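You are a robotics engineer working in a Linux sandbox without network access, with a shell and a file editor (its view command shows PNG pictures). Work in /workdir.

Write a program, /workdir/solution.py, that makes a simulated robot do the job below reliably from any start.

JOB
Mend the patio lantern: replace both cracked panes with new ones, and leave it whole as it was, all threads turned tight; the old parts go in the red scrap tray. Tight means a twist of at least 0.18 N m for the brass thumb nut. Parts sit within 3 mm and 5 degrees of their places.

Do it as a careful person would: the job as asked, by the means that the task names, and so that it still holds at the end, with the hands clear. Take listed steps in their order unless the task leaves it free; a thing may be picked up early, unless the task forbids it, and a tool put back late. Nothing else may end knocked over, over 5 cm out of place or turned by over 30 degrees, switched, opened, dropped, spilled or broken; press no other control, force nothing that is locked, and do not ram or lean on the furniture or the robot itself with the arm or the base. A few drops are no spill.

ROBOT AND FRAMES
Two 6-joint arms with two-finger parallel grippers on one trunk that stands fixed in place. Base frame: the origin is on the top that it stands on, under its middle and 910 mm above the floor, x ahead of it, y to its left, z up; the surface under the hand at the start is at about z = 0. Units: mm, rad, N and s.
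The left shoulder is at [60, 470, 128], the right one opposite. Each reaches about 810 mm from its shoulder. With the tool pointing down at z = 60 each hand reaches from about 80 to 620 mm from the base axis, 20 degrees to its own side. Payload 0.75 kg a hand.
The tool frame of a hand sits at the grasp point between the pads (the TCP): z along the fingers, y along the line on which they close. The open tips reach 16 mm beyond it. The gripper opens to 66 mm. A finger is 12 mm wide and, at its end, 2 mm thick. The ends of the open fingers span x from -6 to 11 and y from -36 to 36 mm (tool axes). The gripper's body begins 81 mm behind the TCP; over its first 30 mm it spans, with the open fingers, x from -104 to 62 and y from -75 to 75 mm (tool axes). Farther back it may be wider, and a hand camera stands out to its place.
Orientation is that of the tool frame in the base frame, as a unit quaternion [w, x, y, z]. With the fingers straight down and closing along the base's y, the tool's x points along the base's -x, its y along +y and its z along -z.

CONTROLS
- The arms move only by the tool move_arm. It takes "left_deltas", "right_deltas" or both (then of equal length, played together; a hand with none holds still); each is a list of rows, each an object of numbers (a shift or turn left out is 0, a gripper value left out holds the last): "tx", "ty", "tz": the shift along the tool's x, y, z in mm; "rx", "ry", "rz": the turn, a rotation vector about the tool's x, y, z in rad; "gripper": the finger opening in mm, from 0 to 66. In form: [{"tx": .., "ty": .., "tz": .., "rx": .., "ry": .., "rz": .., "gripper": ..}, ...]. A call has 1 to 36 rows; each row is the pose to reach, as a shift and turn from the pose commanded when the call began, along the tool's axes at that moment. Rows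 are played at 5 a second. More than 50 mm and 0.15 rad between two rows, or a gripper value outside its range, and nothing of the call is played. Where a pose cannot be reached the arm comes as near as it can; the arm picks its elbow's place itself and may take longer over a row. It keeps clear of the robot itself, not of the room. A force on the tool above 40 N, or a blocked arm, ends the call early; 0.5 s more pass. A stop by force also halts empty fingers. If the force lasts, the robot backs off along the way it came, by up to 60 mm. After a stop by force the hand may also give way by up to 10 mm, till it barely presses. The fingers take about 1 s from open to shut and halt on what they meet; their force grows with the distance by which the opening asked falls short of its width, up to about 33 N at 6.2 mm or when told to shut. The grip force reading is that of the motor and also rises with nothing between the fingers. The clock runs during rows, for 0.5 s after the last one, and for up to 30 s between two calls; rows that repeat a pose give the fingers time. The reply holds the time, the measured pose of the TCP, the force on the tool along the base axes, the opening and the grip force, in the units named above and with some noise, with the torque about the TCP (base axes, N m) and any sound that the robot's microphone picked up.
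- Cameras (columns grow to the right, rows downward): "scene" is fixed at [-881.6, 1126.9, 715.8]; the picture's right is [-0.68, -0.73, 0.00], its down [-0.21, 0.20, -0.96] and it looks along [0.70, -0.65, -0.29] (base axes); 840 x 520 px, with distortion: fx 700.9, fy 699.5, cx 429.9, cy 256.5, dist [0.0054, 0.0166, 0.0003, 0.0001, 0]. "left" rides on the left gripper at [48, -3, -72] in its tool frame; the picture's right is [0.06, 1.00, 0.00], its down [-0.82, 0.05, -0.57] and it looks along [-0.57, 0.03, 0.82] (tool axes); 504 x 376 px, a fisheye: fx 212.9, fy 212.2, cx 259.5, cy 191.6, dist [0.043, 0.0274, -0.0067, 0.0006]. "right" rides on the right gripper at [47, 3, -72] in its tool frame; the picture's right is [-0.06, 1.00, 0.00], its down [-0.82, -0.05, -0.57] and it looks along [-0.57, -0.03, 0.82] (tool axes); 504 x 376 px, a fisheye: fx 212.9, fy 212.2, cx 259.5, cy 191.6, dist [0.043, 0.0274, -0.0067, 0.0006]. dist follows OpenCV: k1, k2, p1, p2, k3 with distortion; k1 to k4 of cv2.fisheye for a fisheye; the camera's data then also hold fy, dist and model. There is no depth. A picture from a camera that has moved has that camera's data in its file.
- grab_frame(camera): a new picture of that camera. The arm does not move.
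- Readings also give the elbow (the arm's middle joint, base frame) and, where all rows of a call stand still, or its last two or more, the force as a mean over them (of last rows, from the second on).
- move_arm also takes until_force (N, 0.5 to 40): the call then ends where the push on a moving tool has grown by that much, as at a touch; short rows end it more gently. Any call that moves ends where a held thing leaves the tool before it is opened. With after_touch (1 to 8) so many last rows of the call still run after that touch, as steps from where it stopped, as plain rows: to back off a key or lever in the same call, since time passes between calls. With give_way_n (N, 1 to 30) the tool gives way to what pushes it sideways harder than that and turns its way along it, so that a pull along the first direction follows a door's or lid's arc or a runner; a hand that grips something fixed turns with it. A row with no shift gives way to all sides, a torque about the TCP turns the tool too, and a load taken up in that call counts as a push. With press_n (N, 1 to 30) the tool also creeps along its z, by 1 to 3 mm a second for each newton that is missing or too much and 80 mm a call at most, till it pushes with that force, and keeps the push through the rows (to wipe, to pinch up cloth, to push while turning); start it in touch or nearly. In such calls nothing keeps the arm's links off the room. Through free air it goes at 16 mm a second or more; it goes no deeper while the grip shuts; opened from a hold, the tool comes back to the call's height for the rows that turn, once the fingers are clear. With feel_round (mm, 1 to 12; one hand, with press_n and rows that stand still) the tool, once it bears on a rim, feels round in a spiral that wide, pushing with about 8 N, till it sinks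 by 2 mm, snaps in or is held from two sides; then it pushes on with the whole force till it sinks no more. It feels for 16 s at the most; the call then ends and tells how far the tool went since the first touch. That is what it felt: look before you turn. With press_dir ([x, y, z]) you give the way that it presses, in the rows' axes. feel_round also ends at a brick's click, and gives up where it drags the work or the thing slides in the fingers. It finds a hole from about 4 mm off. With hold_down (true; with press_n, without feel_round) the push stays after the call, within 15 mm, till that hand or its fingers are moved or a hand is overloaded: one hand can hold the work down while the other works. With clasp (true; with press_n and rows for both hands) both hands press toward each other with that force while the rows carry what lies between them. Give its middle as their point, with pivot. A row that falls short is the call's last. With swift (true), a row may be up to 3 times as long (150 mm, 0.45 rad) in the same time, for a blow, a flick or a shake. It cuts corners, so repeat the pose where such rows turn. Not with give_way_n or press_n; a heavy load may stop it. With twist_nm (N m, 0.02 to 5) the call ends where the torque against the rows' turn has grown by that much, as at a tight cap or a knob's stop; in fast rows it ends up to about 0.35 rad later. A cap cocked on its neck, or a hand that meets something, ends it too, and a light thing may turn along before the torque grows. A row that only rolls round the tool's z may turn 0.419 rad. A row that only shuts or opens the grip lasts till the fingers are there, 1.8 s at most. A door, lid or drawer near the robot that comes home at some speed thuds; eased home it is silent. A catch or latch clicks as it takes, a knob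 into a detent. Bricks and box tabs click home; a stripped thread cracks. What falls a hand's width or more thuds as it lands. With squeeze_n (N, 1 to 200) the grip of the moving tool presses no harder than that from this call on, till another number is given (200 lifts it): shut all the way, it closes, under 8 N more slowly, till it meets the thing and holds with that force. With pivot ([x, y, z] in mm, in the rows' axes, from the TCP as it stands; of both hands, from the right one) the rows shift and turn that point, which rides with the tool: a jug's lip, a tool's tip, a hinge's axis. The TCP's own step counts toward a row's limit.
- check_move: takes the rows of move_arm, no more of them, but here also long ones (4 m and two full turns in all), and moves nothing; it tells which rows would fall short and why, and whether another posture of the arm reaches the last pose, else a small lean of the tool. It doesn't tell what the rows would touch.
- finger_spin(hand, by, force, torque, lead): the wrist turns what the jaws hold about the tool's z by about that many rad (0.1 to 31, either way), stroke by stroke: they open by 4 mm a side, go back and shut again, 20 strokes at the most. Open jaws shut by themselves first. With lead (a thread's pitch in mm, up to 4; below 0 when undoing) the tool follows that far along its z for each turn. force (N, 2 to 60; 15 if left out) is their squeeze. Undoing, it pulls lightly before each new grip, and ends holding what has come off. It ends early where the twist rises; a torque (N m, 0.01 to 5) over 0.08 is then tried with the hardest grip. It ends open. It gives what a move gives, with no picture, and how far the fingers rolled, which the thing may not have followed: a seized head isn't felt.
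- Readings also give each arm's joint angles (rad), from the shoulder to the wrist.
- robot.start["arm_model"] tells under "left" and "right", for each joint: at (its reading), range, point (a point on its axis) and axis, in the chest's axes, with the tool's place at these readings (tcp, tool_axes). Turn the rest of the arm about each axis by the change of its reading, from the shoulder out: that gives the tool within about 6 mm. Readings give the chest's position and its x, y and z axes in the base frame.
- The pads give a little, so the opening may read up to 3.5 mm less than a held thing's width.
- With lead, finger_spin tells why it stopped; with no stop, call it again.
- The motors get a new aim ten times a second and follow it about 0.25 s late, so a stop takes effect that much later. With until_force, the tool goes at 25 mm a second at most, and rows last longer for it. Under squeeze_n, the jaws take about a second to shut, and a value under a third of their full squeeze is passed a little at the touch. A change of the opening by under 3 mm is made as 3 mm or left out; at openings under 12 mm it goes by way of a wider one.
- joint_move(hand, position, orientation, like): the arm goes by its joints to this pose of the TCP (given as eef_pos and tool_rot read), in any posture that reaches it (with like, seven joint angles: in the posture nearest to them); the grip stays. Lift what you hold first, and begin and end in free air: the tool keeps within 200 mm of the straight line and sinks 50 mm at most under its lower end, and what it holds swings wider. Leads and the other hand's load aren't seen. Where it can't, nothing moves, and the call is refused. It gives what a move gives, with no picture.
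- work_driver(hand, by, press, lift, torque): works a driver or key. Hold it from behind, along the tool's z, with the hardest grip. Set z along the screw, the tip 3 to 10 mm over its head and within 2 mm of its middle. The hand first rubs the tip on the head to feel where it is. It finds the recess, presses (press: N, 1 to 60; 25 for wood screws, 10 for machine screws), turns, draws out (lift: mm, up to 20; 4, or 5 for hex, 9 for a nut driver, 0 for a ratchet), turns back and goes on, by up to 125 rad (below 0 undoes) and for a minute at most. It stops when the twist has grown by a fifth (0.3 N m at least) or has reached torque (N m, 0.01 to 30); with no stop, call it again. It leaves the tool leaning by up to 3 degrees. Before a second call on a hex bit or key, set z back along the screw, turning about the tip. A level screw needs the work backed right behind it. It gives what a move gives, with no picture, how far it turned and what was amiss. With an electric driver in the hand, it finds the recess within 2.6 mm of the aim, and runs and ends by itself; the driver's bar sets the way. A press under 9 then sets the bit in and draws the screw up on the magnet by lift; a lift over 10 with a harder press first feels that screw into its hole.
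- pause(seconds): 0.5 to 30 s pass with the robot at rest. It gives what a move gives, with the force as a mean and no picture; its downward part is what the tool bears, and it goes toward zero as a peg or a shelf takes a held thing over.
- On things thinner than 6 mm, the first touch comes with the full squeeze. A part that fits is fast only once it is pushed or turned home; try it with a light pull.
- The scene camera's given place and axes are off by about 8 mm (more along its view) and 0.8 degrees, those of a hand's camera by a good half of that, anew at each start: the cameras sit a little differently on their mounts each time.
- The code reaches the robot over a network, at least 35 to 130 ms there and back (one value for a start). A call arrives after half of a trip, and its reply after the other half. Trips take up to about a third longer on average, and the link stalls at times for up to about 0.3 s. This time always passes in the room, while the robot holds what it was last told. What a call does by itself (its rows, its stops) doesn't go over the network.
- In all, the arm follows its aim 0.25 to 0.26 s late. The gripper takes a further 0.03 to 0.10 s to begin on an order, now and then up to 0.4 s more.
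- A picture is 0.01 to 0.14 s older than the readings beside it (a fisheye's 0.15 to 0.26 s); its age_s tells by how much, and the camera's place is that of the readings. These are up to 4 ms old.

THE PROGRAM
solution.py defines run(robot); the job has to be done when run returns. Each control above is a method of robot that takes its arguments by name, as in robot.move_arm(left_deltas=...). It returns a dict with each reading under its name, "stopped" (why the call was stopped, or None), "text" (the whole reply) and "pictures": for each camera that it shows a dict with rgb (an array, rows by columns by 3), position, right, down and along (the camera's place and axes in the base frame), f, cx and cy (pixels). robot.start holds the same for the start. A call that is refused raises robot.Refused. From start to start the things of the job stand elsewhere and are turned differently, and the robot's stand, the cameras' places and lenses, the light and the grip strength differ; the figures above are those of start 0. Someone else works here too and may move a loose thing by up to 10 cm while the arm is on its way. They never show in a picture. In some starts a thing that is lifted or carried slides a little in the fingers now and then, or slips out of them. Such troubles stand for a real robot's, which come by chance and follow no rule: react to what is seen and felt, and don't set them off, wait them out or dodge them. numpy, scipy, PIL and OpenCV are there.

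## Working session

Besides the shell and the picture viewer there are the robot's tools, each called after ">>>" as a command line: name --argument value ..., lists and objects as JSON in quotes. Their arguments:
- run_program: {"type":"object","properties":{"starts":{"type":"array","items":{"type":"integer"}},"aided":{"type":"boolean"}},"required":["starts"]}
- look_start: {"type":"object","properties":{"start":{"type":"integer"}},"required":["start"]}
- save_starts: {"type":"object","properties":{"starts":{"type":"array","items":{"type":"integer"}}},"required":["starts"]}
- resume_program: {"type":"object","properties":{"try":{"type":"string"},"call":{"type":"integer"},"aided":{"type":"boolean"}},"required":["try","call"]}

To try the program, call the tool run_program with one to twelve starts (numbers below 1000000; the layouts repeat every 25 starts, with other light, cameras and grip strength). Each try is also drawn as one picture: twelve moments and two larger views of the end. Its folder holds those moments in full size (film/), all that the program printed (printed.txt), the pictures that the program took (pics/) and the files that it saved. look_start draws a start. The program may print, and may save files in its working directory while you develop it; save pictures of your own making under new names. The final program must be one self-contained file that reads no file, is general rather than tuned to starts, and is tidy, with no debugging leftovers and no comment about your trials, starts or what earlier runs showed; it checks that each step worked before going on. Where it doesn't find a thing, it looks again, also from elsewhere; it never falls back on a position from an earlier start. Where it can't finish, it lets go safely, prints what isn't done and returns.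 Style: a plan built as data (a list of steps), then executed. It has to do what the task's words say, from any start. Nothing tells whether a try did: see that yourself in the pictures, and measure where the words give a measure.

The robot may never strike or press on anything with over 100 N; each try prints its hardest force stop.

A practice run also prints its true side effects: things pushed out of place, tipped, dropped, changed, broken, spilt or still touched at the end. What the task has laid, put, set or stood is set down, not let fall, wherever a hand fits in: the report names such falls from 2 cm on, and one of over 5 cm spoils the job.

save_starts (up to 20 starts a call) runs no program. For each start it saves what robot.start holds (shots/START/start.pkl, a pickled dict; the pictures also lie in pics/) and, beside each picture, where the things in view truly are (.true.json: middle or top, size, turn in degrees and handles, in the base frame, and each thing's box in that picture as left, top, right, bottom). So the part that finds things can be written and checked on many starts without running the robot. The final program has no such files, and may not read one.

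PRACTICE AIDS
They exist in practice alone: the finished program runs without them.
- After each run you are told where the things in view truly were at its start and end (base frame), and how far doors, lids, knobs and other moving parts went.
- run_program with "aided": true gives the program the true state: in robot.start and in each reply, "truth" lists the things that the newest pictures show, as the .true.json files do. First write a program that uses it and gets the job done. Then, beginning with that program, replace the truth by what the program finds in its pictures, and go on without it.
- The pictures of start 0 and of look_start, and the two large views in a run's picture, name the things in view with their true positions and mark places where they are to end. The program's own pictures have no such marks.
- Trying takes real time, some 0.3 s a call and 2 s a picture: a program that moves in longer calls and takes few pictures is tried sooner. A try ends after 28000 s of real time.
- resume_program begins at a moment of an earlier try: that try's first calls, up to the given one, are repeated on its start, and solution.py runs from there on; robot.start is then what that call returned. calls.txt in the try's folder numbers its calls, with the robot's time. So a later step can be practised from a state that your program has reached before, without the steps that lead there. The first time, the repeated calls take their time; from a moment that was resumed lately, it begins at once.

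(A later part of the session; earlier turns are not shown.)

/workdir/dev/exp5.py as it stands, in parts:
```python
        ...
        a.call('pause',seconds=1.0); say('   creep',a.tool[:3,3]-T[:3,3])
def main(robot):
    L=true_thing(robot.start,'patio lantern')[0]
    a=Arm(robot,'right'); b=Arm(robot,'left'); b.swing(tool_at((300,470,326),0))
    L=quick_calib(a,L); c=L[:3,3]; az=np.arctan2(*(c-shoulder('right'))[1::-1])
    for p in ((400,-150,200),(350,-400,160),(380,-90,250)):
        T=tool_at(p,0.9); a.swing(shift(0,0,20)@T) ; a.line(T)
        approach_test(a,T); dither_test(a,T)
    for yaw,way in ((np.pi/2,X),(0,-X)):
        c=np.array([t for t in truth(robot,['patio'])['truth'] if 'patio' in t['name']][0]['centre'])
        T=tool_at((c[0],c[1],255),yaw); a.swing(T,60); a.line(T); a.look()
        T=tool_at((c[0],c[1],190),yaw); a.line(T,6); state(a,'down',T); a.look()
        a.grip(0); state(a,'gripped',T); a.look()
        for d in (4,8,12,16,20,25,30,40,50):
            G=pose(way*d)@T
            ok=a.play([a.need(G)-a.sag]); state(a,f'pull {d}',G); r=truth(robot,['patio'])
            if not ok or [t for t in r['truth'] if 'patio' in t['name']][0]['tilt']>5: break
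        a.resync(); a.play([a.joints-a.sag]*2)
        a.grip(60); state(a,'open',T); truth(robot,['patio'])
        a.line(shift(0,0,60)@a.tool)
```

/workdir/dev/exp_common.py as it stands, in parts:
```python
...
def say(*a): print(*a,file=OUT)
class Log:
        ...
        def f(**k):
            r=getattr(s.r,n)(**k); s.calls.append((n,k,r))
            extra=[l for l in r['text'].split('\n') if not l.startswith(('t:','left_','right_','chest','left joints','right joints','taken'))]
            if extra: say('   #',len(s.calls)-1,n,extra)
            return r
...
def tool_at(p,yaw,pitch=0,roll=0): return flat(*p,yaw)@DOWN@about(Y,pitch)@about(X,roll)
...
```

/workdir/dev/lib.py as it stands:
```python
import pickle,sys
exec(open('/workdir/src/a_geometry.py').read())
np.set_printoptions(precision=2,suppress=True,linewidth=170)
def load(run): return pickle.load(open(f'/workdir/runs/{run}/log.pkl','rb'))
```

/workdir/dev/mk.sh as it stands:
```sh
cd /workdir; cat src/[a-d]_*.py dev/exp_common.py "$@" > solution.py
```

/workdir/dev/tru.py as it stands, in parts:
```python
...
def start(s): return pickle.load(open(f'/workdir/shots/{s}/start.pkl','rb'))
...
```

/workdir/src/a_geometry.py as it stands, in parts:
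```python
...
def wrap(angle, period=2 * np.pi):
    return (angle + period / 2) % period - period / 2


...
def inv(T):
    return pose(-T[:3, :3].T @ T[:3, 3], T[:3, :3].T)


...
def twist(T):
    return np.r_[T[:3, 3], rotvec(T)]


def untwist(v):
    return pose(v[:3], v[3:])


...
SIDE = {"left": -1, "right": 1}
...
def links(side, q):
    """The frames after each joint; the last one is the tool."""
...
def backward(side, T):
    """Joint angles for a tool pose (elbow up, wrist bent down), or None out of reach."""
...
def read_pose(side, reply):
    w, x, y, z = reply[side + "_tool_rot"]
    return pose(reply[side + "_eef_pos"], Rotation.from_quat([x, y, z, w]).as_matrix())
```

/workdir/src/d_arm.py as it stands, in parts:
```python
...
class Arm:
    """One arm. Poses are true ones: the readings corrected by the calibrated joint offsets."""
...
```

```bash
cd /workdir && cat dev/exp3.py; head -80 runs/007_start6/out.txt; cat > dev/t6.py <<'EOF'
exec(open('/workdir/dev/lib.py').read())
C=load('009_start2')
for i,(n,k,r) in enumerate(C[20:34]):
    if 'right_eef_pos' in r: print(n,r['t'],r['right_eef_pos'],r['right_tool_rot'],r['right_joint angles'])
print(C[24][2]['text'])
EOF
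python3 dev/t6.py
```

```text
def run(robot):
    robot=Log(robot); out=open('out.txt','w'); rng=np.random.default_rng(0)
    arms={s:A(robot,s) for s in SIDE}
    arms['left'].go(tool_at((300,470,326),0))
    side='right'; a=arms[side]
    for p in ((330,-160,270),(300,-380,260)):
        T0=tool_at(p,0.8); a.go(T0); q0=backward(side,T0)
        def rep(tag,q): print(tag,np.round((read_joints(side,a.last)-q)*1000),np.round(a.T[:3,3]-forward(side,q)[:3,3],1),a.last[side+'_contact_force'],a.last[side+'_torque'],file=out)
        amp=np.array([.03,.04,.05,.06,.06,.08])
        for rep_ in range(2):
          for s in (1,-1):
            sg=s*np.array([1,1,-1,1,1,1]) if rep_ else s*np.ones(6)
            a.go(forward(side,q0-sg*amp)); a.go(T0,step=6); rep(f'from {sg}',q0)
            for t in (0.5,2,8):
                a.last=robot.pause(seconds=t); rep(f'   pause {t}',q0)
        for k in list(range(0,12))+list(range(10,-8,-1)):
            q=q0+k*np.array([2,2,-3,4,4,5])*1e-3; a.go(forward(side,q)); print(k,np.round((read_joints(side,a.last)-q0)*1000),np.round((read_joints(side,a.last)-q)*1000),file=out)
    robot.save()
from [1. 1. 1. 1. 1. 1.] [-1. -9. -2. -5. -4. -3.] [ 1.2 -1.1  4. ] [-0.6, -0.7, 1.1] [0.05, -0.08, -0.01]
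   pause 0.5 [-1. -7. -2. -5. -2. -3.] [ 0.9 -1.1  3.5] [-0.8, 0.0, 1.0] [0.03, -0.1, -0.02]
   pause 2 [-1. -7.  0. -5. -2. -3.] [ 0.6 -1.1  2.7] [0.0, -1.3, 1.2] [0.04, -0.1, 0.01]
   pause 8 [ 1. -5.  3. -3. -0. -3.] [ 0.1 -1.   1.2] [-1.1, -1.1, 0.3] [0.02, -0.02, -0.02]
from [-1. -1. -1. -1. -1. -1.] [ 5. 26.  8. -2.  3.  2.] [ -0.1   2.2 -13.3] [0.3, -0.6, -1.3] [-0.06, 0.11, 0.01]
   pause 0.5 [ 5. 25.  8. -2.  2.  2.] [  0.2   2.2 -12.8] [0.7, 1.1, 0.1] [-0.06, 0.07, -0.01]
   pause 2 [ 3. 25.  7. -2.  2.  2.] [  0.6   2.2 -11.7] [0.9, 1.8, -0.9] [-0.06, 0.07, -0.01]
   pause 8 [ 3. 19.  3. -2.  2.  2.] [ 1.   1.8 -9.3] [2.2, 1.8, -0.6] [-0.04, 0.05, 0.0]
from [ 1  1 -1  1  1  1] [-2. -3.  1. -7.  5. -9.] [ 0.6 -2.8  1. ] [-3.2, -5.1, -4.3] [0.06, -0.16, 0.0]
   pause 0.5 [-2. -3.  1. -7.  5. -9.] [ 0.6 -2.6  1.2] [-3.2, -4.5, -3.6] [0.09, -0.1, 0.0]
   pause 2 [-1. -2. -2. -7.  7. -9.] [ 0.9 -2.1  1.5] [-3.4, -3.6, -2.7] [0.04, -0.07, -0.01]
   pause 8 [-1.  0. -6. -7.  7. -9.] [ 0.6 -1.5  1.9] [-1.6, -2.0, -1.4] [0.01, -0.05, 0.03]
from [-1 -1  1 -1 -1 -1] [ 5. 30. -7.  2.  8.  4.] [ 0.5  4.5 -9.8] [5.6, 6.6, 4.5] [-0.08, 0.08, 0.03]
   pause 0.5 [ 5. 28. -6.  2.  7.  2.] [ 0.5  4.2 -9.9] [4.2, 6.3, 3.4] [-0.06, 0.08, 0.02]
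   pause 2 [ 5. 25.  0.  2.  2.  2.] [ 0.5  3.7 -9.7] [4.6, 5.9, 3.5] [-0.03, 0.11, -0.02]
   pause 8 [ 5. 19.  3.  0. -0.  2.] [ 0.1  2.9 -9.3] [3.0, 3.5, 1.7] [-0.01, 0.03, -0.04]
0 [ 5. 19.  3.  0. -0.  2.] [ 5. 19.  3.  0. -0.  2.]
1 [ 5. 19.  3.  0. -0.  2.] [ 3. 17.  6. -4. -4. -3.]
2 [ 5. 19.  3.  5.  2.  9.] [ 1. 15.  9. -3. -6. -1.]
3 [ 5. 19. -2. 10. 12. 11.] [-1. 13.  7. -2. -0. -4.]
4 [ 8. 19. -4. 10. 14. 16.] [-0. 11.  8. -6. -2. -4.]
5 [ 8. 19. -7. 16. 19. 18.] [-2.  9.  8. -4. -1. -7.]
6 [ 10.  19. -13.  21.  24.  21.] [-2.  7.  5. -3. -0. -9.]
7 [ 10.  19. -13.  21.  26.  23.] [ -4.   5.   8.  -7.  -2. -12.]
8 [ 13.  19. -13.  26.  28.  37.] [-3.  3. 11. -6. -4. -3.]
9 [ 13.  19. -23.  31.  40.  40.] [-5.  1.  4. -5.  4. -5.]
10 [ 19.  19. -25.  31.  40.  45.] [-1. -1.  5. -9. -0. -5.]
11 [ 22.  19. -28.  37.  42.  51.] [-0. -3.  5. -7. -2. -4.]
10 [ 22.  19. -28.  37.  42.  51.] [ 2. -1.  2. -3.  2.  1.]
9 [ 20.  19. -28.  37.  42.  49.] [ 2.  1. -1.  1.  6.  4.]
8 [ 20.  19. -28.  28.  35.  42.] [ 4.  3. -4. -4.  3.  2.]
7 [ 20.  19. -27.  28.  35.  42.] [ 6.  5. -6.  0.  7.  7.]
6 [ 19.  19. -16.  21.  22.  39.] [ 7.  7.  2. -3. -2.  9.]
5 [ 15.  19. -14.  19.  21.  33.] [ 5.  9.  1. -1.  1.  8.]
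4 [ 12.  19. -14.  19.  21.  19.] [ 4. 11. -2.  3.  5. -1.]
3 [ 10.  19. -14.  12.  21.  19.] [ 4. 13. -5.  0.  9.  4.]
2 [ 5. 19. -9. 10. 10. 12.] [ 1. 15. -3.  2.  2.  2.]
1 [ 5. 19. -2.  2.  5. 11.] [ 3. 17.  1. -2.  1.  6.]
0 [ 5. 18.  0.  2.  3. -0.] [ 5. 18.  0.  2.  3. -0.]
-1 [ 3. 18.  0. -7.  3. -2.] [ 5. 20. -3. -3.  7.  3.]
-2 [ 1. 18.  0. -7.  2. -5.] [ 5. 22. -6.  1. 10.  5.]
-3 [ -1.  18.   7. -12.  -9.  -9.] [ 5. 24. -2.  0.  3.  6.]
-4 [ -1.  18.   7. -14.  -9. -10.] [ 7. 26. -5.  2.  7. 10.]
-5 [ -2.  18.  10. -23. -18. -23.] [ 8. 28. -5. -3.  2.  2.]
-6 [ -6.  16.  10. -23. -18. -26.] [ 6. 28. -8.  1.  6.  4.]
-7 [ -6.  14.  12. -31. -21. -30.] [ 8. 28. -9. -3.  7.  5.]
from [1. 1. 1. 1. 1. 1.] [ -6. -14.  -0.  -0.  -5.  -9.] [-0.3 -2.   4. ] [0.5, 0.1, 1.4] [-0.03, -0.1, -0.01]
   pause 0.5 [ -6. -12.  -0.   5.  -3.  -9.] [-0.6 -1.1  3.4] [0.0, 0.2, -0.3] [0.02, -0.15, -0.01]
   pause 2 [ -6. -11.   2.   5.  -1.  -9.] [-0.7 -1.2  3. ] [0.0, 0.3, 0.6] [0.01, -0.14, -0.02]
   pause 8 [-8. -9.  4.  5. -1. -9.] [-1.6 -1.7  1.8] [-0.9, 0.9, -0.3] [-0.01, -0.06, -0.03]
from [-1. -1. -1. -1. -1. -1.] [-1. 16. 12.  7.  2. -1.] [-0.6  0.7 -6.9] [0.9, 0.1, -1.9] [0.02, 0.06, 0.01]
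   pause 0.5 [-5. 16. 11.  7.  2. -4.] [-0.5  0.1 -6.7] [-1.4, 1.0, -2.8] [-0.02, 0.14, -0.05]
   pause 2 [-5. 14.  9.  7.  2. -4.] [-0.1  0.  -5.9] [0.0, 0.3, -0.8] [-0.01, 0.13, -0.02]
   pause 8 [-6. 12.  5.  5.  1. -4.] [ 0.6 -0.1 -4.1] [1.2, 1.3, -0.2] [0.01, 0.03, 0.0]
from [ 1  1 -1  1  1  1] [ -6. -16.  16.  -2.  -5.  -8.] [-2.8 -2.8 -0.5] [-2.4, -2.2, -3.6] [0.01, -0.09, 0.05]
   pause 0.5 [ -5. -11.  12.  -0.  -3.  -8.] [-2.1 -2.1 -0.4] [-3.4, -1.6, -3.2] [-0.02, -0.14, 0.03]
   pause 2 [ -5. -11.  11.  -0.  -3.  -8.] [-1.9 -2.1  0.1] [-3.0, -1.5, -1.7] [-0.05, -0.07, 0.03]
   pause 8 [-5. -9.  7. -0. -1. -8.] [-1.4 -1.4  0.9] [-1.2, -0.6, -1.0] [0.01, -0.08, -0.01]
from [-1 -1  1 -1 -1 -1] [-1. 16. -3.  9.  2. -1.] [ 1.4  2.4 -2.7] [4.5, 2.3, 2.3] [0.04, 0.11, -0.03]
   pause 0.5 [-1. 14. -2.  9.  2. -1.] [ 1.1  2.1 -2.7] [3.2, 1.7, 2.6] [0.02, 0.09, -0.02]
   pause 2 [-1. 14. -0.  9.  2. -1.] [ 0.9  1.9 -3. ] [3.0, 2.4, 1.4] [0.0, 0.06, -0.03]
   pause 8 [-3. 10.  2.  7.  1. -1.] [ 0.6  1.2 -3. ] [1.9, 0.9, 0.4] [0.0, 0.05, 0.01]
0 [-3. 10.  2.  7.  1. -1.] [-3. 10.  2.  7.  1. -1.]
1 [-3. 10.  2.  7.  1. -1.] [-5.  8.  5.  3. -3. -6.]
2 [ 2. 10.  2.  7.  1.  3.] [-2.  6.  8. -1. -7. -7.]
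3 [ 2. 10. -2. 12. 11.  3.] [ -4.   4.   7.  -0.  -1. -12.]
4 [ 2. 10. -3. 17. 16. 13.] [-6.  2.  9.  1.  0. -7.]
5 [ 4. 10. -7. 23. 18. 17.] [-6. -0.  8.  3. -2. -8.]
6 [  6.  10. -10.  23.  18.  20.] [ -6.  -2.   8.  -1.  -6. -10.]
7 [ 11.  10. -16.  24.  27.  34.] [-3. -4.  5. -4. -1. -1.]
8 [ 11.  10. -17.  37.  28.  36.] [-5. -6.  7.  5. -4. -4.]
9 [ 11.  12. -19.  37.  34.  36.] [-7. -6.  8.  1. -2. -9.]
10 [ 15.  12. -21.  37.  39.  41.] [-5. -8.  9. -3. -1. -9.]
11 [ 15.  14. -23.  51.  39.  45.] [ -7.  -8.  10.   7.  -5. -10.]
10 [ 15.  17. -24.  47.  42.  45.] [-5. -3.  6.  7.  2. -5.]
9 [ 15.  17. -24.  40.  35.  45.] [-3. -1.  3.  4. -1.  0.]
8 [ 15.  17. -24.  37.  34.  38.] [-1.  1. -0.  5.  2. -2.]
7 [  9.  17. -21.  37.  27.  31.] [-5.  3. -0.  9. -1. -4.]
6 [  8.  16. -21.  26.  27.  29.] [-4.  4. -3.  2.  3. -1.]
5 [  8.  16. -19.  26.  21.  20.] [-2.  6. -4.  6.  1. -5.]
pause 49.4 [228.1, -55.0, 263.6] [0.058, -0.683, 0.72, 0.111] [1.112, 0.183, 0.0, 1.237, 0.169, 1.534, -0.4]
move_arm 52.6 [405.1, -144.0, 213.9] [0.012, -0.425, 0.905, -0.026] [0.782, 0.415, 0.0, 1.04, -0.058, 1.681, -0.105]
move_arm 54.2 [405.5, -142.8, 190.2] [0.012, -0.426, 0.904, -0.026] [0.782, 0.412, 0.0, 1.124, -0.058, 1.6, -0.101]
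move_arm 56.9 [406.0, -143.3, 191.7] [0.014, -0.426, 0.904, -0.028] [0.782, 0.412, 0.0, 1.121, -0.061, 1.602, -0.101]
move_arm 59.7 [403.0, -144.5, 195.9] [0.017, -0.43, 0.902, -0.022] [0.782, 0.391, 0.0, 1.136, -0.054, 1.597, -0.11]
move_arm 62.5 [404.3, -145.2, 197.8] [0.019, -0.425, 0.904, -0.029] [0.784, 0.394, 0.0, 1.126, -0.066, 1.606, -0.099]
move_arm 65.2 [402.7, -144.0, 196.2] [0.018, -0.425, 0.905, -0.02] [0.782, 0.391, 0.0, 1.138, -0.051, 1.593, -0.099]
pause 66.8 [403.6, -145.0, 196.5] [0.02, -0.428, 0.903, -0.023] [0.782, 0.389, 0.0, 1.14, -0.058, 1.593, -0.105]
pause 68.3 [403.5, -145.1, 196.6] [0.02, -0.428, 0.903, -0.023] [0.782, 0.389, 0.0, 1.14, -0.058, 1.592, -0.105]
pause 69.9 [403.4, -145.2, 196.8] [0.02, -0.428, 0.903, -0.023] [0.782, 0.387, 0.0, 1.141, -0.058, 1.592, -0.105]
move_arm 73.5 [404.6, -144.4, 190.2] [0.01, -0.428, 0.903, -0.028] [0.782, 0.41, 0.0, 1.126, -0.059, 1.606, -0.106]
move_arm 77.0 [402.7, -144.7, 198.2] [0.019, -0.425, 0.904, -0.024] [0.784, 0.389, 0.0, 1.133, -0.058, 1.6, -0.099]
move_arm 80.6 [403.1, -144.9, 196.5] [0.019, -0.426, 0.904, -0.026] [0.784, 0.391, 0.0, 1.136, -0.061, 1.597, -0.101]
t: 56.9
left_eef_pos: [299.5, 473.1, 325.3]
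left_tool_rot: [-0.001, 0.002, 1.0, -0.009]
left_contact_force: [0.2, 0.2, 0.4]
left_torque: [0.03, 0.0, -0.02]
left_opening: 66.0
left_gripper_force: 0.2
left_joint angles: [-0.03, -0.342, 0.0, 1.593, 0.021, 1.894, -0.028]
left_elbow: [15.1, 468.9, 430.9]
right_eef_pos: [406.0, -143.3, 191.7]
right_tool_rot: [0.014, -0.426, 0.904, -0.028]
right_contact_force: [5.1, 6.1, 2.9]
right_torque: [-0.05, 0.09, 0.0]
right_opening: 65.4
right_gripper_force: 0.1
right_joint angles: [0.782, 0.412, 0.0, 1.121, -0.061, 1.602, -0.101]
right_elbow: [184.0, -347.0, 379.1]
right joints allow a turn about the tool's z of: [3.142, -2.793]
chest position: [-0.1, 0.0, 128.0]
chest axes: [[1.0, 0.0, 0.0], [0.0, 1.0, 0.0], [0.0, 0.0, 1.0]]
```

```bash
cd /workdir && python3 - <<'EOF'
s=open('dev/exp5.py').read()
i=s.index("    for p in ((400"); j=s.index("    for yaw,way")
open('dev/exp6.py','w').write(s[s.index('def main'):i]+s[j:])
EOF
sh dev/mk.sh dev/exp6.py
```

```text
(no output)
```

>>> run_program --starts '[2]' --aided true

```text
start 2: the program crashed; ended at 96 s after 81 calls; force stops 0; side effects: lantern roof is still touched; picture: runs/010_start2/film.png
truly, at the start (base frame, mm): patio lantern middle [219.0, -54.0, 85.0], turned -19.0 degrees; lantern pane middle [298.0, -253.0, 65.0], turned 87.0 degrees; lantern pane middle [245.0, -250.0, 65.0], turned 87.0 degrees; lantern pane middle [235.0, -6.0, 85.0], turned -19.0 degrees; lantern pane middle [172.0, -38.0, 85.0], turned 71.0 degrees; lantern frame middle [219.0, -54.0, 148.0], turned -19.0 degrees; lantern roof middle [219.0, -54.0, 189.0], turned -19.0 degrees; brass thumb nut middle [153.0, -86.0, 165.0], turned -19.0 degrees; brass thumb nut middle [286.0, -21.0, 165.0], turned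 -19.0 degrees; cracked pane middle [203.0, -101.0, 85.0], turned -19.0 degrees; cracked pane middle [267.0, -70.0, 85.0], turned 71.0 degrees; scrap tray top [257.0, 259.0, 4.0], turned 79.0 degrees; pane block middle [272.0, -252.0, 17.0], turned 87.0 degrees; red scrap tray middle [257.0, 259.0, 15.0], turned 79.0 degrees
truly, at the end (base frame, mm): patio lantern middle [217.0, -54.0, 88.0], turned -17.0 degrees; lantern pane middle [298.0, -253.0, 65.0], turned 87.0 degrees; lantern pane middle [245.0, -250.0, 65.0], turned 87.0 degrees; lantern pane middle [231.0, -6.0, 88.0], turned -17.0 degrees; lantern pane middle [168.0, -40.0, 85.0], turned 73.0 degrees; lantern frame middle [213.0, -53.0, 151.0], turned -17.0 degrees; lantern roof middle [211.0, -52.0, 192.0], turned -17.0 degrees; brass thumb nut middle [147.0, -87.0, 166.0], turned -17.0 degrees; brass thumb nut middle [278.0, -18.0, 172.0], turned -17.0 degrees; cracked pane middle [201.0, -101.0, 88.0], turned -17.0 degrees; cracked pane middle [264.0, -69.0, 91.0], turned 73.0 degrees; scrap tray top [257.0, 259.0, 4.0], turned 79.0 degrees; pane block middle [272.0, -252.0, 17.0], turned 87.0 degrees; red scrap tray middle [257.0, 259.0, 15.0], turned 79.0 degrees; leaflet middle [-173.0, -169.0, 133.0], turned 87.0 degrees
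Traceback (most recent call last):
  File "solution.py", line 580, in run
    try: main(robot)
         ~~~~^^^^^^^
  File "solution.py", line 593, in main
    ok=a.play([a.need(G)-a.sag]); state(a,f'pull {d}',G); r=truth(robot,['patio'])
               ~~~~~~^^^
  File "solution.py", line 445, in need
    raise Trouble(f"the {self.side} arm can't reach {np.round(T[:3, 3])}")
<run_path>.Trouble: the right arm can't reach [180. -58. 190.]
```

```bash
cd /workdir && cat runs/010_start2/out.txt
```

```text
mount [ 1.25  4.24 -0.09 -0.48 -0.16 -0.23] 0.9166666666666666
offsets [-1.61 -0.52  0.23  3.38  1.41 -2.47] [-0.02  0.02 -0.  ] res [0.22 0.36 0.58 0.45 0.18 0.2 ]
     truth patio lantern [219.0, -54.0, 85.0] -19.0 0
down t 57.9 p [220.3  -52.22 184.47] err [ 1.3   1.78 -5.53] [-0.63 -0.15  0.13] F [-0.5, 1.5, -0.4] [0.12, 0.01, -0.03] open 60.4 0.6
gripped t 60.8 p [218.48 -52.76 192.95] err [-0.52  1.24  2.95] [ 0.33 -0.51  0.49] F [-1.5, -0.9, 5.7] [-0.06, -0.11, 0.07] open 33.3 33.3
pull 4 t 62.7 p [218.48 -52.76 192.95] err [-4.52  1.24  2.95] [ 0.33 -0.51  0.49] F [-5.3, -4.9, 2.0] [0.02, -0.44, 0.0] open 33.3 32.7
     truth patio lantern [219.0, -54.0, 85.0] -19.0 0
pull 8 t 63.7 p [218.47 -52.72 192.93] err [-8.53  1.28  2.93] [ 0.36 -0.18  0.58] F [-8.0, -6.8, 0.0] [0.18, -0.55, -0.08] open 33.3 32.8
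     truth patio lantern [219.0, -54.0, 85.0] -19.0 0
pull 12 t 64.5 p [219.25 -52.9  193.12] err [-11.75   1.1    3.12] [-0.1   0.16  0.7 ] F [-11.3, -10.0, -0.2] [0.1, -0.55, -0.12] open 33.3 33.3
     truth patio lantern [220.0, -54.0, 85.0] -19.0 0
pull 16 t 65.3 p [220.44 -52.86 193.39] err [-14.56   1.14   3.39] [-0.07  0.48  0.79] F [-13.3, -11.7, 1.6] [-0.03, -0.33, -0.11] open 33.3 32.6
     truth patio lantern [220.0, -54.0, 86.0] -19.0 0
pull 20 t 66.2 p [221.45 -52.44 194.15] err [-17.55   1.56   4.15] [0.04 0.72 0.97] F [-15.4, -13.8, 3.6] [-0.18, -0.09, -0.15] open 33.3 33.1
     truth patio lantern [221.0, -54.0, 86.0] -18.0 1
pull 25 t 67.0 p [223.16 -51.5  194.78] err [-20.84   2.5    4.78] [0.09 1.2  1.33] F [-16.0, -13.2, 3.8] [-0.15, 0.19, -0.1] open 33.3 32.8
     truth patio lantern [222.0, -53.0, 87.0] -18.0 1
pull 30 t 67.9 p [225.37 -50.67 195.98] err [-23.63   3.33   5.98] [0.22 1.6  1.85] F [-17.7, -12.7, 4.7] [-0.18, 0.48, -0.06] open 33.3 32.9
     truth patio lantern [223.0, -53.0, 88.0] -18.0 2
pull 40 t 68.7 p [231.37 -49.84 198.39] err [-27.63   4.16   8.39] [0.72 1.99 2.53] F [-19.4, -13.4, 7.0] [-0.12, 0.82, 0.07] open 33.4 32.8
     truth patio lantern [226.0, -53.0, 90.0] -17.0 4
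pull 50 t 69.5 p [236.5  -48.11 200.43] err [-32.5    5.89  10.43] [1.12 2.45 3.07] F [-22.4, -13.8, 9.3] [-0.24, 1.26, 0.11] open 33.6 33.1
     truth patio lantern [229.0, -52.0, 92.0] -17.0 5
open t 71.9 p [246.84 -49.86 198.31] err [27.84  4.14  8.31] [0.64 1.82 2.25] F [-15.9, -11.3, 6.8] [0.01, 0.48, 0.12] open 61.6 6.8
     truth patio lantern [227.0, -53.0, 91.0] -18.0 4
     truth patio lantern [230.0, -58.0, 91.0] -17.0 6
down t 85.3 p [263.79 -61.83 174.9 ] err [ 33.79  -3.83 -15.1 ] [-1.85 -2.58 -3.06] F [0.7, -0.1, 0.1] [0.16, -0.07, -0.05] open 59.5 0.6
gripped t 88.4 p [264.92 -60.88 178.69] err [ 34.92  -2.88 -11.31] [-1.19 -3.06 -3.28] F [3.5, 3.3, 3.0] [0.13, -0.03, -0.02] open 0.0 26.0
pull 4 t 90.3 p [264.93 -61.01 178.54] err [ 38.93  -3.01 -11.46] [-1.32 -3.29 -3.4 ] F [6.1, 9.6, 7.7] [0.02, 0.08, -0.03] open 0.0 25.4
     truth patio lantern [221.0, -55.0, 85.0] -17.0 0
pull 8 t 91.2 p [264.72 -61.43 178.69] err [ 42.72  -3.43 -11.31] [-1.23 -3.52 -3.76] F [8.9, 10.3, 9.8] [-0.01, 0.06, -0.03] open 0.0 25.3
     truth patio lantern [221.0, -55.0, 85.0] -17.0 0
pull 12 t 92.0 p [264.42 -61.99 178.88] err [ 46.42  -3.99 -11.12] [-1.39 -3.98 -4.12] F [10.4, 8.1, 7.2] [0.07, -0.01, -0.01] open 0.0 25.5
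     truth patio lantern [221.0, -55.0, 85.0] -17.0 0
pull 16 t 92.9 p [263.7  -62.81 179.43] err [ 49.7   -4.81 -10.57] [-1.41 -4.2  -4.47] F [13.4, 9.3, 8.7] [-0.01, 0.03, -0.09] open 0.0 25.9
     truth patio lantern [221.0, -55.0, 85.0] -17.0 0
pull 20 t 93.7 p [262.48 -64.04 180.43] err [52.48 -6.04 -9.57] [-1.33 -4.56 -4.72] F [14.7, 9.4, 9.8] [0.05, 0.0, -0.04] open 0.0 25.9
     truth patio lantern [221.0, -55.0, 85.0] -17.0 0
pull 25 t 94.5 p [261.05 -65.36 181.06] err [56.05 -7.36 -8.94] [-1.02 -4.8  -5.09] F [16.6, 9.9, 10.5] [-0.02, -0.05, -0.11] open 0.0 25.7
     truth patio lantern [221.0, -55.0, 85.0] -17.0 0
pull 30 t 95.4 p [258.36 -65.48 182.59] err [58.36 -7.48 -7.41] [-0.71 -5.04 -5.32] F [17.6, 8.2, 10.1] [-0.01, -0.02, -0.04] open 0.0 25.5
     truth patio lantern [220.0, -55.0, 86.0] -17.0 1
pull 40 t 96.2 p [249.82 -64.43 187.07] err [59.82 -6.43 -2.93] [-0.11 -5.4  -5.55] F [17.7, 7.6, 12.2] [0.16, -0.06, -0.02] open 0.0 25.8
     truth patio lantern [217.0, -54.0, 88.0] -17.0 3
```

```bash
cd /workdir && cat dev/exp2.py; cat runs/006_start18/printed.txt | head -60; python3 - <<'EOF'
import pickle
d=pickle.load(open('/workdir/shots/0/start.pkl','rb'))
print(d.keys()); 
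for k,v in d['arm_model']['right'].items(): print(k,v)
print(d['text'])
EOF
```

```text
def run(robot):
    robot=Log(robot); out=open('out.txt','w')
    for side in SIDE:
      a=A(robot,side); sh=shoulder(side); sg=SIDE[side]
      for rad,z in ((300,200),):
        for q1 in (1.3,1.36,1.45,1.57,1.7,1.85,2.0,2.4,-1.3,-1.5,-2):
            az=q1*sg
            T=lambda az:tool_at((sh[0]+rad*np.cos(az),sh[1]+rad*np.sin(az),z),az)
            r=robot.check_move(**{side+'_deltas':rows_of(a.cmd,[T(az/3),T(2*az/3),T(az)])})
            print(side,rad,z,q1,r['text'],file=out)
    a=A(robot,'left'); sh=shoulder('left'); 
    for q1 in (1.3,1.57,1.8,2.0):
        az=-q1; T=tool_at((sh[0]+300*np.cos(az),sh[1]+300*np.sin(az),330),az)
        x,y,z,w=Rotation.from_matrix(T[:3,:3]).as_quat()
        try:
            r=robot.joint_move(hand='left',position=list(map(float,T[:3,3])),orientation=[float(v) for v in (w,x,y,z)]); print(q1,r['left_joint angles'],r['left_eef_pos'],r['stopped'],file=out)
        except robot.Refused as e: print(q1,'refused',e,file=out)
    robot.save()
dict_keys(['stopped', 'text', 't', 'left_eef_pos', 'left_tool_rot', 'left_contact_force', 'left_torque', 'left_opening', 'left_gripper_force', 'left_joint angles', 'left_elbow', 'right_eef_pos', 'right_tool_rot', 'right_contact_force', 'right_torque', 'right_opening', 'right_gripper_force', 'right_joint angles', 'right_elbow', 'chest position', 'chest axes', 'pictures', 'arm_model'])
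at [1.05907, 0.42726, 0.0, 0.70633, 0.00105, 2.01952, 1.05715]
range [[-3.05433, 3.05433], [-1.81514, 1.22173], [0.0, 0.0], [0.03491, 3.10669], [-3.05433, 3.05433], [-1.8326, 2.19911], [-3.05433, 3.05433]]
point [[60.0, -470.0, -48.0], [60.0, -470.0, 0.0], [60.0, -470.0, 0.0], [147.4, -314.4, 248.4], [236.1, -156.4, 333.1], [280.5, -77.4, 375.4], [279.8, -78.4, 270.7]]
axis [[0.0, 0.0, 1.0], [-0.8719, 0.4897, 0.0], [0.0, 0.0, 0.0], [-0.8719, 0.4897, 0.0], [0.4436, 0.7899, 0.4234], [-0.8721, 0.4893, 0.0009], [-0.0065, -0.0096, -0.9999]]
slides [False, False, False, False, False, False, False]
tcp [279.3, -79.3, 175.7]
tool_axes [[-1.0, -0.0015, 0.0057], [-0.0015, 1.0, -0.0096], [-0.0057, -0.0096, -0.9999]]
t: 0.0
left_eef_pos: [301.0, 187.4, 304.0]
left_tool_rot: [-0.003, 0.0, 1.0, 0.004]
left_contact_force: [0.5, 0.0, -0.1]
left_torque: [0.03, 0.03, 0.01]
left_opening: 65.9
left_gripper_force: 0.0
left_joint angles: [0.866, 0.086, 0.0, 1.208, 0.0, 1.859, 0.864]
left_elbow: [115.2, 405.1, 422.0]
right_eef_pos: [279.4, -79.3, 303.6]
right_tool_rot: [-0.003, -0.001, 1.0, -0.005]
right_contact_force: [1.1, 0.3, 0.7]
right_torque: [-0.01, -0.01, 0.0]
right_opening: 65.9
right_gripper_force: 0.1
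right_joint angles: [1.059, 0.428, 0.0, 0.707, 0.002, 2.019, 1.058]
right_elbow: [147.1, -314.0, 376.0]
chest position: [-0.1, -0.1, 128.0]
chest axes: [[1.0, 0.0, 0.0], [0.0, 1.0, 0.0], [0.0, 0.0, 1.0]]
```

```bash
cd /workdir && cat runs/006_start18/out.txt | cut -c1-330 | head -40; cat > dev/exp7.py <<'EOF'
def rows_of(T0,Ts): return [dict(zip(("tx","ty","tz","rx","ry","rz"),map(float,twist(inv(T0)@T)))) for T in Ts]
def main(robot):
    for side in SIDE:
        a=Arm(robot,side); sg=-SIDE[side]
        for z in (20,60,120,170,250):
            for r in (80,100,140,170,200):
                T=tool_at((r*np.cos(.35),sg*r*np.sin(.35),z),-sg*1.3)
                mid=tool_at((300,sg*150,max(z,200)),-sg*0.9)
                rep=robot.r.check_move(**{side+'_deltas':rows_of(a.command,[mid,T])})
                say(side,z,r,np.round(backward(side,T)[0],2),rep['text'][:300].replace('\n',' | '))
EOF
sh dev/mk.sh dev/exp7.py
```

```text
left 300 200 1.3 every row is in reach
left 300 200 1.36 left hand would fall short: row 3 (row 3: the arm would meet the robot's body; short by 8.0 mm and 0.035 rad; no clear posture reaches the last pose from here; it does with the tool turned by [-0.052, 0.262, 0.0] rad about the base axes)
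left 300 200 1.45 left hand would fall short: row 3 (row 3: the arm would meet the robot's body; short by 35.0 mm and 0.122 rad; no clear posture reaches the last pose from here; it does with the tool turned by [-0.035, 0.262, 0.0] rad about the base axes)
left 300 200 1.57 left hand would fall short: row 3 (row 3: the arm would meet the robot's body; short by 72.0 mm and 0.227 rad; no clear posture reaches the last pose from here; it does with the tool turned by [0.0, 0.524, 0.0] rad about the base axes)
left 300 200 1.7 left hand would fall short: row 3 (row 3: the arm would meet the robot's body; short by 108.0 mm and 0.367 rad; no clear posture reaches the last pose from here)
left 300 200 1.85 left hand would fall short: row 3 (row 3: the arm would meet the robot's body; short by 153.0 mm and 0.506 rad; no clear posture reaches the last pose from here)
left 300 200 2.0 left hand would fall short: row 3 (row 3: the arm would meet the robot's body; short by 197.0 mm and 0.681 rad; no clear posture reaches the last pose from here)
left 300 200 2.4 left hand would fall short: row 2, 3 (row 2: the arm would meet the robot's body; short by 81.0 mm and 0.279 rad; no clear posture reaches the last pose from here)
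left 300 200 -1.3 left hand would fall short: row 3 (row 3: the arm would meet the robot's body; short by 48.0 mm and 0.157 rad; no clear posture reaches the last pose from here; it does with the tool turned by [0.07, 0.244, 0.0] rad about the base axes)
left 300 200 -1.5 left hand would fall short: row 3 (row 3: the arm would meet the robot's body; short by 107.0 mm and 0.349 rad; no clear posture reaches the last pose from here)
left 300 200 -2 left hand would fall short: row 2, 3 (row 2: the arm would meet the robot's body; short by 59.0 mm and 0.209 rad; no clear posture reaches the last pose from here)
right 300 200 1.3 every row is in reach
right 300 200 1.36 right hand would fall short: row 3 (row 3: the arm would meet the robot's body; short by 8.0 mm and 0.035 rad; no clear posture reaches the last pose from here; it does with the tool turned by [-0.14, 0.227, 0.0] rad about the base axes)
right 300 200 1.45 right hand would fall short: row 3 (row 3: the arm would meet the robot's body; short by 35.0 mm and 0.122 rad; no clear posture reaches the last pose from here; it does with the tool turned by [0.035, 0.262, 0.0] rad about the base axes)
right 300 200 1.57 right hand would fall short: row 3 (row 3: the arm would meet the robot's body; short by 71.0 mm and 0.227 rad; no clear posture reaches the last pose from here; it does with the tool turned by [0.0, 0.524, 0.0] rad about the base axes)
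right 300 200 1.7 right hand would fall short: row 3 (row 3: the arm would meet the robot's body; short by 109.0 mm and 0.367 rad; no clear posture reaches the last pose from here)
right 300 200 1.85 right hand would fall short: row 3 (row 3: the arm would meet the robot's body; short by 152.0 mm and 0.506 rad; no clear posture reaches the last pose from here)
right 300 200 2.0 right hand would fall short: row 3 (row 3: the arm would meet the robot's body; short by 197.0 mm and 0.681 rad; no clear posture reaches the last pose from here)
right 300 200 2.4 right hand would fall short: row 2, 3 (row 2: the arm would meet the robot's body; short by 81.0 mm and 0.279 rad; no clear posture reaches the last pose from here)
right 300 200 -1.3 right hand would fall short: row 3 (row 3: the arm would meet the robot's body; short by 48.0 mm and 0.157 rad; no clear posture reaches the last pose from here; it does with the tool turned by [-0.07, 0.244, 0.0] rad about the base axes)
right 300 200 -1.5 right hand would fall short: row 3 (row 3: the arm would meet the robot's body; short by 108.0 mm and 0.349 rad; no clear posture reaches the last pose from here)
right 300 200 -2 right hand would fall short: row 2, 3 (row 2: the arm would meet the robot's body; short by 59.0 mm and 0.209 rad; no clear posture reaches the last pose from here)
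1.3 [1.293, -0.145, 0.0, 1.403, 0.0, 1.892, 0.002] [141.9, 182.2, 326.2] None
1.57 refused it found no way there; nothing moved
1.8 refused it found no way there; nothing moved
2.0 refused it found no way there; nothing moved
```

>>> run_program --starts '[2]' --aided true

```text
start 2: the program ran to its end; ended at 3 s after 50 calls; force stops 0; side effects: none; picture: runs/011_start2/film.png
truly, at the start (base frame, mm): patio lantern middle [219.0, -54.0, 85.0], turned -19.0 degrees; lantern pane middle [298.0, -253.0, 65.0], turned 87.0 degrees; lantern pane middle [245.0, -250.0, 65.0], turned 87.0 degrees; lantern pane middle [235.0, -6.0, 85.0], turned -19.0 degrees; lantern pane middle [172.0, -38.0, 85.0], turned 71.0 degrees; lantern frame middle [219.0, -54.0, 148.0], turned -19.0 degrees; lantern roof middle [219.0, -54.0, 189.0], turned -19.0 degrees; brass thumb nut middle [153.0, -86.0, 165.0], turned -19.0 degrees; brass thumb nut middle [286.0, -21.0, 165.0], turned -19.0 degrees; cracked pane middle [203.0, -101.0, 85.0], turned -19.0 degrees; cracked pane middle [267.0, -70.0, 85.0], turned 71.0 degrees; scrap tray top [257.0, 259.0, 4.0], turned 79.0 degrees; pane block middle [272.0, -252.0, 17.0], turned 87.0 degrees; red scrap tray middle [257.0, 259.0, 15.0], turned 79.0 degrees
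truly, at the end (base frame, mm): patio lantern middle [219.0, -54.0, 85.0], turned -19.0 degrees; lantern pane middle [298.0, -253.0, 65.0], turned 87.0 degrees; lantern pane middle [245.0, -250.0, 65.0], turned 87.0 degrees; lantern pane middle [235.0, -6.0, 85.0], turned -19.0 degrees; lantern pane middle [172.0, -38.0, 85.0], turned 71.0 degrees; lantern frame middle [219.0, -54.0, 148.0], turned -19.0 degrees; lantern roof middle [219.0, -54.0, 189.0], turned -19.0 degrees; brass thumb nut middle [153.0, -86.0, 165.0], turned -19.0 degrees; brass thumb nut middle [286.0, -21.0, 165.0], turned -19.0 degrees; cracked pane middle [203.0, -101.0, 85.0], turned -19.0 degrees; cracked pane middle [267.0, -70.0, 85.0], turned 71.0 degrees; scrap tray top [257.0, 259.0, 4.0], turned 79.0 degrees; pane block middle [272.0, -252.0, 17.0], turned 87.0 degrees; red scrap tray middle [257.0, 259.0, 15.0], turned 79.0 degrees
```

```bash
cd /workdir && cat runs/011_start2/out.txt | cut -c1-300
```

```text
left 20 80 -1.54 left hand would fall short: row 2 (row 2: the arm would meet the robot's body; short by 110.0 mm and 0.157 rad; no clear posture reaches the last pose from here)
left 20 100 -1.49 left hand would fall short: row 2 (row 2: the arm would meet the robot's body; short by 88.0 mm and 0.122 rad; no clear posture reaches the last pose from here; it does with the tool turned by [-0.14, 0.506, -0.017] rad about the base axes)
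left 20 140 -1.4 left hand would fall short: row 2 (row 2: the arm would meet the robot's body; short by 38.0 mm and 0.052 rad; no clear posture reaches the last pose from here; it does with the tool turned by [-0.07, 0.244, 0.0] rad about the base axes)
left 20 170 -1.33 every row is in reach
left 20 200 -1.26 every row is in reach
left 60 80 -1.54 left hand would fall short: row 2 (row 2: the arm would meet the robot's body; short by 103.0 mm and 0.14 rad; no clear posture reaches the last pose from here; it does with the tool turned by [-0.14, 0.506, -0.017] rad about the base axes)
left 60 100 -1.49 left hand would fall short: row 2 (row 2: the arm would meet the robot's body; short by 81.0 mm and 0.122 rad; no clear posture reaches the last pose from here; it does with the tool turned by [-0.14, 0.506, -0.017] rad about the base axes)
left 60 140 -1.4 left hand would fall short: row 2 (row 2: the arm would meet the robot's body; short by 36.0 mm and 0.052 rad; no clear posture reaches the last pose from here; it does with the tool turned by [-0.07, 0.244, 0.0] rad about the base axes)
left 60 170 -1.33 every row is in reach
left 60 200 -1.26 every row is in reach
left 120 80 -1.54 left hand would fall short: row 2 (row 2: the arm would meet the robot's body; short by 96.0 mm and 0.157 rad; no clear posture reaches the last pose from here; it does with the tool turned by [-0.14, 0.506, -0.017] rad about the base axes)
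left 120 100 -1.49 left hand would fall short: row 2 (row 2: the arm would meet the robot's body; short by 76.0 mm and 0.122 rad; no clear posture reaches the last pose from here; it does with the tool turned by [-0.14, 0.506, -0.017] rad about the base axes)
left 120 140 -1.4 left hand would fall short: row 2 (row 2: the arm would meet the robot's body; short by 31.0 mm and 0.052 rad; no clear posture reaches the last pose from here; it does with the tool turned by [-0.07, 0.244, 0.0] rad about the base axes)
left 120 170 -1.33 every row is in reach
left 120 200 -1.26 every row is in reach
left 170 80 -1.54 left hand would fall short: row 2 (row 2: the arm would meet the robot's body; short by 92.0 mm and 0.157 rad; no clear posture reaches the last pose from here; it does with the tool turned by [-0.14, 0.506, -0.017] rad about the base axes)
left 170 100 -1.49 left hand would fall short: row 2 (row 2: the arm would meet the robot's body; short by 72.0 mm and 0.122 rad; no clear posture reaches the last pose from here; it does with the tool turned by [-0.14, 0.506, -0.017] rad about the base axes)
left 170 140 -1.4 left hand would fall short: row 2 (row 2: the arm would meet the robot's body; short by 30.0 mm and 0.07 rad; no clear posture reaches the last pose from here; it does with the tool turned by [-0.07, 0.244, 0.0] rad about the base axes)
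left 170 170 -1.33 every row is in reach
left 170 200 -1.26 every row is in reach
left 250 80 -1.54 left hand would fall short: row 2 (row 2: the arm would meet the robot's body; short by 92.0 mm and 0.157 rad; no clear posture reaches the last pose from here; it does with the tool turned by [-0.14, 0.506, -0.017] rad about the base axes)
left 250 100 -1.49 left hand would fall short: row 2 (row 2: the arm would meet the robot's body; short by 72.0 mm and 0.122 rad; no clear posture reaches the last pose from here; it does with the tool turned by [-0.14, 0.506, -0.017] rad about the base axes)
left 250 140 -1.4 left hand would fall short: row 2 (row 2: the arm would meet the robot's body; short by 31.0 mm and 0.07 rad; no clear posture reaches the last pose from here; it does with the tool turned by [-0.07, 0.244, 0.0] rad about the base axes)
left 250 170 -1.33 every row is in reach
left 250 200 -1.26 every row is in reach
right 20 80 1.54 right hand would fall short: row 2 (row 2: the arm would meet the robot's body; short by 110.0 mm and 0.157 rad; no clear posture reaches the last pose from here)
right 20 100 1.49 right hand would fall short: row 2 (row 2: the arm would meet the robot's body; short by 88.0 mm and 0.122 rad; no clear posture reaches the last pose from here; it does with the tool turned by [-0.262, 0.454, 0.0] rad about the base axes)
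right 20 140 1.4 right hand would fall short: row 2 (row 2: the arm would meet the robot's body; short by 38.0 mm and 0.052 rad; no clear posture reaches the last pose from here; it does with the tool turned by [-0.122, 0.227, 0.0] rad about the base axes)
right 20 170 1.33 every row is in reach
right 20 200 1.26 every row is in reach
right 60 80 1.54 right hand would fall short: row 2 (row 2: the arm would meet the robot's body; short by 103.0 mm and 0.14 rad; no clear posture reaches the last pose from here; it does with the tool turned by [0.14, 0.506, 0.0] rad about the base axes)
right 60 100 1.49 right hand would fall short: row 2 (row 2: the arm would meet the robot's body; short by 81.0 mm and 0.122 rad; no clear posture reaches the last pose from here; it does with the tool turned by [-0.262, 0.454, 0.0] rad about the base axes)
right 60 140 1.4 right hand would fall short: row 2 (row 2: the arm would meet the robot's body; short by 36.0 mm and 0.052 rad; no clear posture reaches the last pose from here; it does with the tool turned by [-0.122, 0.227, 0.0] rad about the base axes)
right 60 170 1.33 every row is in reach
right 60 200 1.26 every row is in reach
right 120 80 1.54 right hand would fall short: row 2 (row 2: the arm would meet the robot's body; short by 96.0 mm and 0.157 rad; no clear posture reaches the last pose from here; it does with the tool turned by [0.14, 0.506, 0.0] rad about the base axes)
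right 120 100 1.49 right hand would fall short: row 2 (row 2: the arm would meet the robot's body; short by 76.0 mm and 0.122 rad; no clear posture reaches the last pose from here; it does with the tool turned by [-0.262, 0.454, 0.0] rad about the base axes)
right 120 140 1.4 right hand would fall short: row 2 (row 2: the arm would meet the robot's body; short by 31.0 mm and 0.052 rad; no clear posture reaches the last pose from here; it does with the tool turned by [-0.122, 0.227, 0.0] rad about the base axes)
right 120 170 1.33 every row is in reach
right 120 200 1.26 every row is in reach
right 170 80 1.54 right hand would fall short: row 2 (row 2: the arm would meet the robot's body; short by 92.0 mm and 0.157 rad; no clear posture reaches the last pose from here; it does with the tool turned by [0.14, 0.506, 0.0] rad about the base axes)
right 170 100 1.49 right hand would fall short: row 2 (row 2: the arm would meet the robot's body; short by 72.0 mm and 0.122 rad; no clear posture reaches the last pose from here; it does with the tool turned by [-0.262, 0.454, 0.0] rad about the base axes)
right 170 140 1.4 right hand would fall short: row 2 (row 2: the arm would meet the robot's body; short by 31.0 mm and 0.07 rad; no clear posture reaches the last pose from here; it does with the tool turned by [-0.122, 0.227, 0.0] rad about the base axes)
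right 170 170 1.33 every row is in reach
right 170 200 1.26 every row is in reach
right 250 80 1.54 right hand would fall short: row 2 (row 2: the arm would meet the robot's body; short by 92.0 mm and 0.157 rad; no clear posture reaches the last pose from here; it does with the tool turned by [0.14, 0.506, 0.0] rad about the base axes)
right 250 100 1.49 right hand would fall short: row 2 (row 2: the arm would meet the robot's body; short by 72.0 mm and 0.122 rad; no clear posture reaches the last pose from here; it does with the tool turned by [0.14, 0.506, 0.0] rad about the base axes)
right 250 140 1.4 right hand would fall short: row 2 (row 2: the arm would meet the robot's body; short by 32.0 mm and 0.07 rad; no clear posture reaches the last pose from here; it does with the tool turned by [-0.122, 0.227, 0.0] rad about the base axes)
right 250 170 1.33 every row is in reach
right 250 200 1.26 every row is in reach
```

```bash
cd /workdir && cat > dev/t7.py <<'EOF'
exec(open('/workdir/dev/lib.py').read())
def jac(side,q):
    F=links(side,q); p=F[-1][:3,3]; ax=[F[0][:3,2],F[1][:3,1],F[2][:3,1],F[3][:3,2],F[4][:3,1],F[5][:3,2]]
    return np.array([np.r_[np.cross(a,p-f[:3,3])/1000,a] for a,f in zip(ax,F)]).T
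rows=[]
for run in ('010_start2','008_start2','009_start2'):
    C=load(run); side='right'; cmd=read_pose(side,C[0][2])
    for n,k,r in C[1:]:
        if n=='move_arm' and side+'_deltas' in k:
            d=k[side+'_deltas'][-1]; cmd=cmd@untwist(np.array([d.get(x,0) for x in ("tx","ty","tz","rx","ry","rz")]))
        if side+'_eef_pos' in r:
            q=backward(side,read_pose(side,r)); e=wrap(backward(side,cmd)-q)
            tau=jac(side,q).T@np.r_[r[side+'_contact_force'],r[side+'_torque']]
            rows.append(np.r_[e,tau,q])
R=np.array(rows)
for j in range(6):
    A=np.c_[R[:,j],np.ones(len(R))]; c=np.linalg.lstsq(A,-R[:,6+j],rcond=None)[0]
    print(j,c,'rms',np.std(A@c+R[:,6+j]),'range e',R[:,j].min(),R[:,j].max())
import matplotlib
EOF
python3 dev/t7.py
```

```text
0 [135.69   0.23] rms 0.4755886197206753 range e -0.0487716893778658 0.04050790064045806
1 [104.27   0.98] rms 2.4894698129183723 range e -0.042264984874401 0.031024290649391606
2 [206.61  -0.66] rms 1.4577993030828462 range e -0.03448177230031213 0.03343328054554462
3 [60.88 -0.3 ] rms 0.4426769295235842 range e -0.0471240195367546 0.04229928725306831
4 [70.57  0.1 ] rms 1.3120287453983737 range e -0.020745153812340433 0.01751914654909381
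5 [ 5.18 -0.  ] rms 0.037201630832288474 range e -0.015086461388349015 0.013505054118799986Traceback (most recent call last):
  File "/workdir/dev/t7.py", line 19, in <module>
    import matplotlib
ModuleNotFoundError: No module named 'matplotlib'
```

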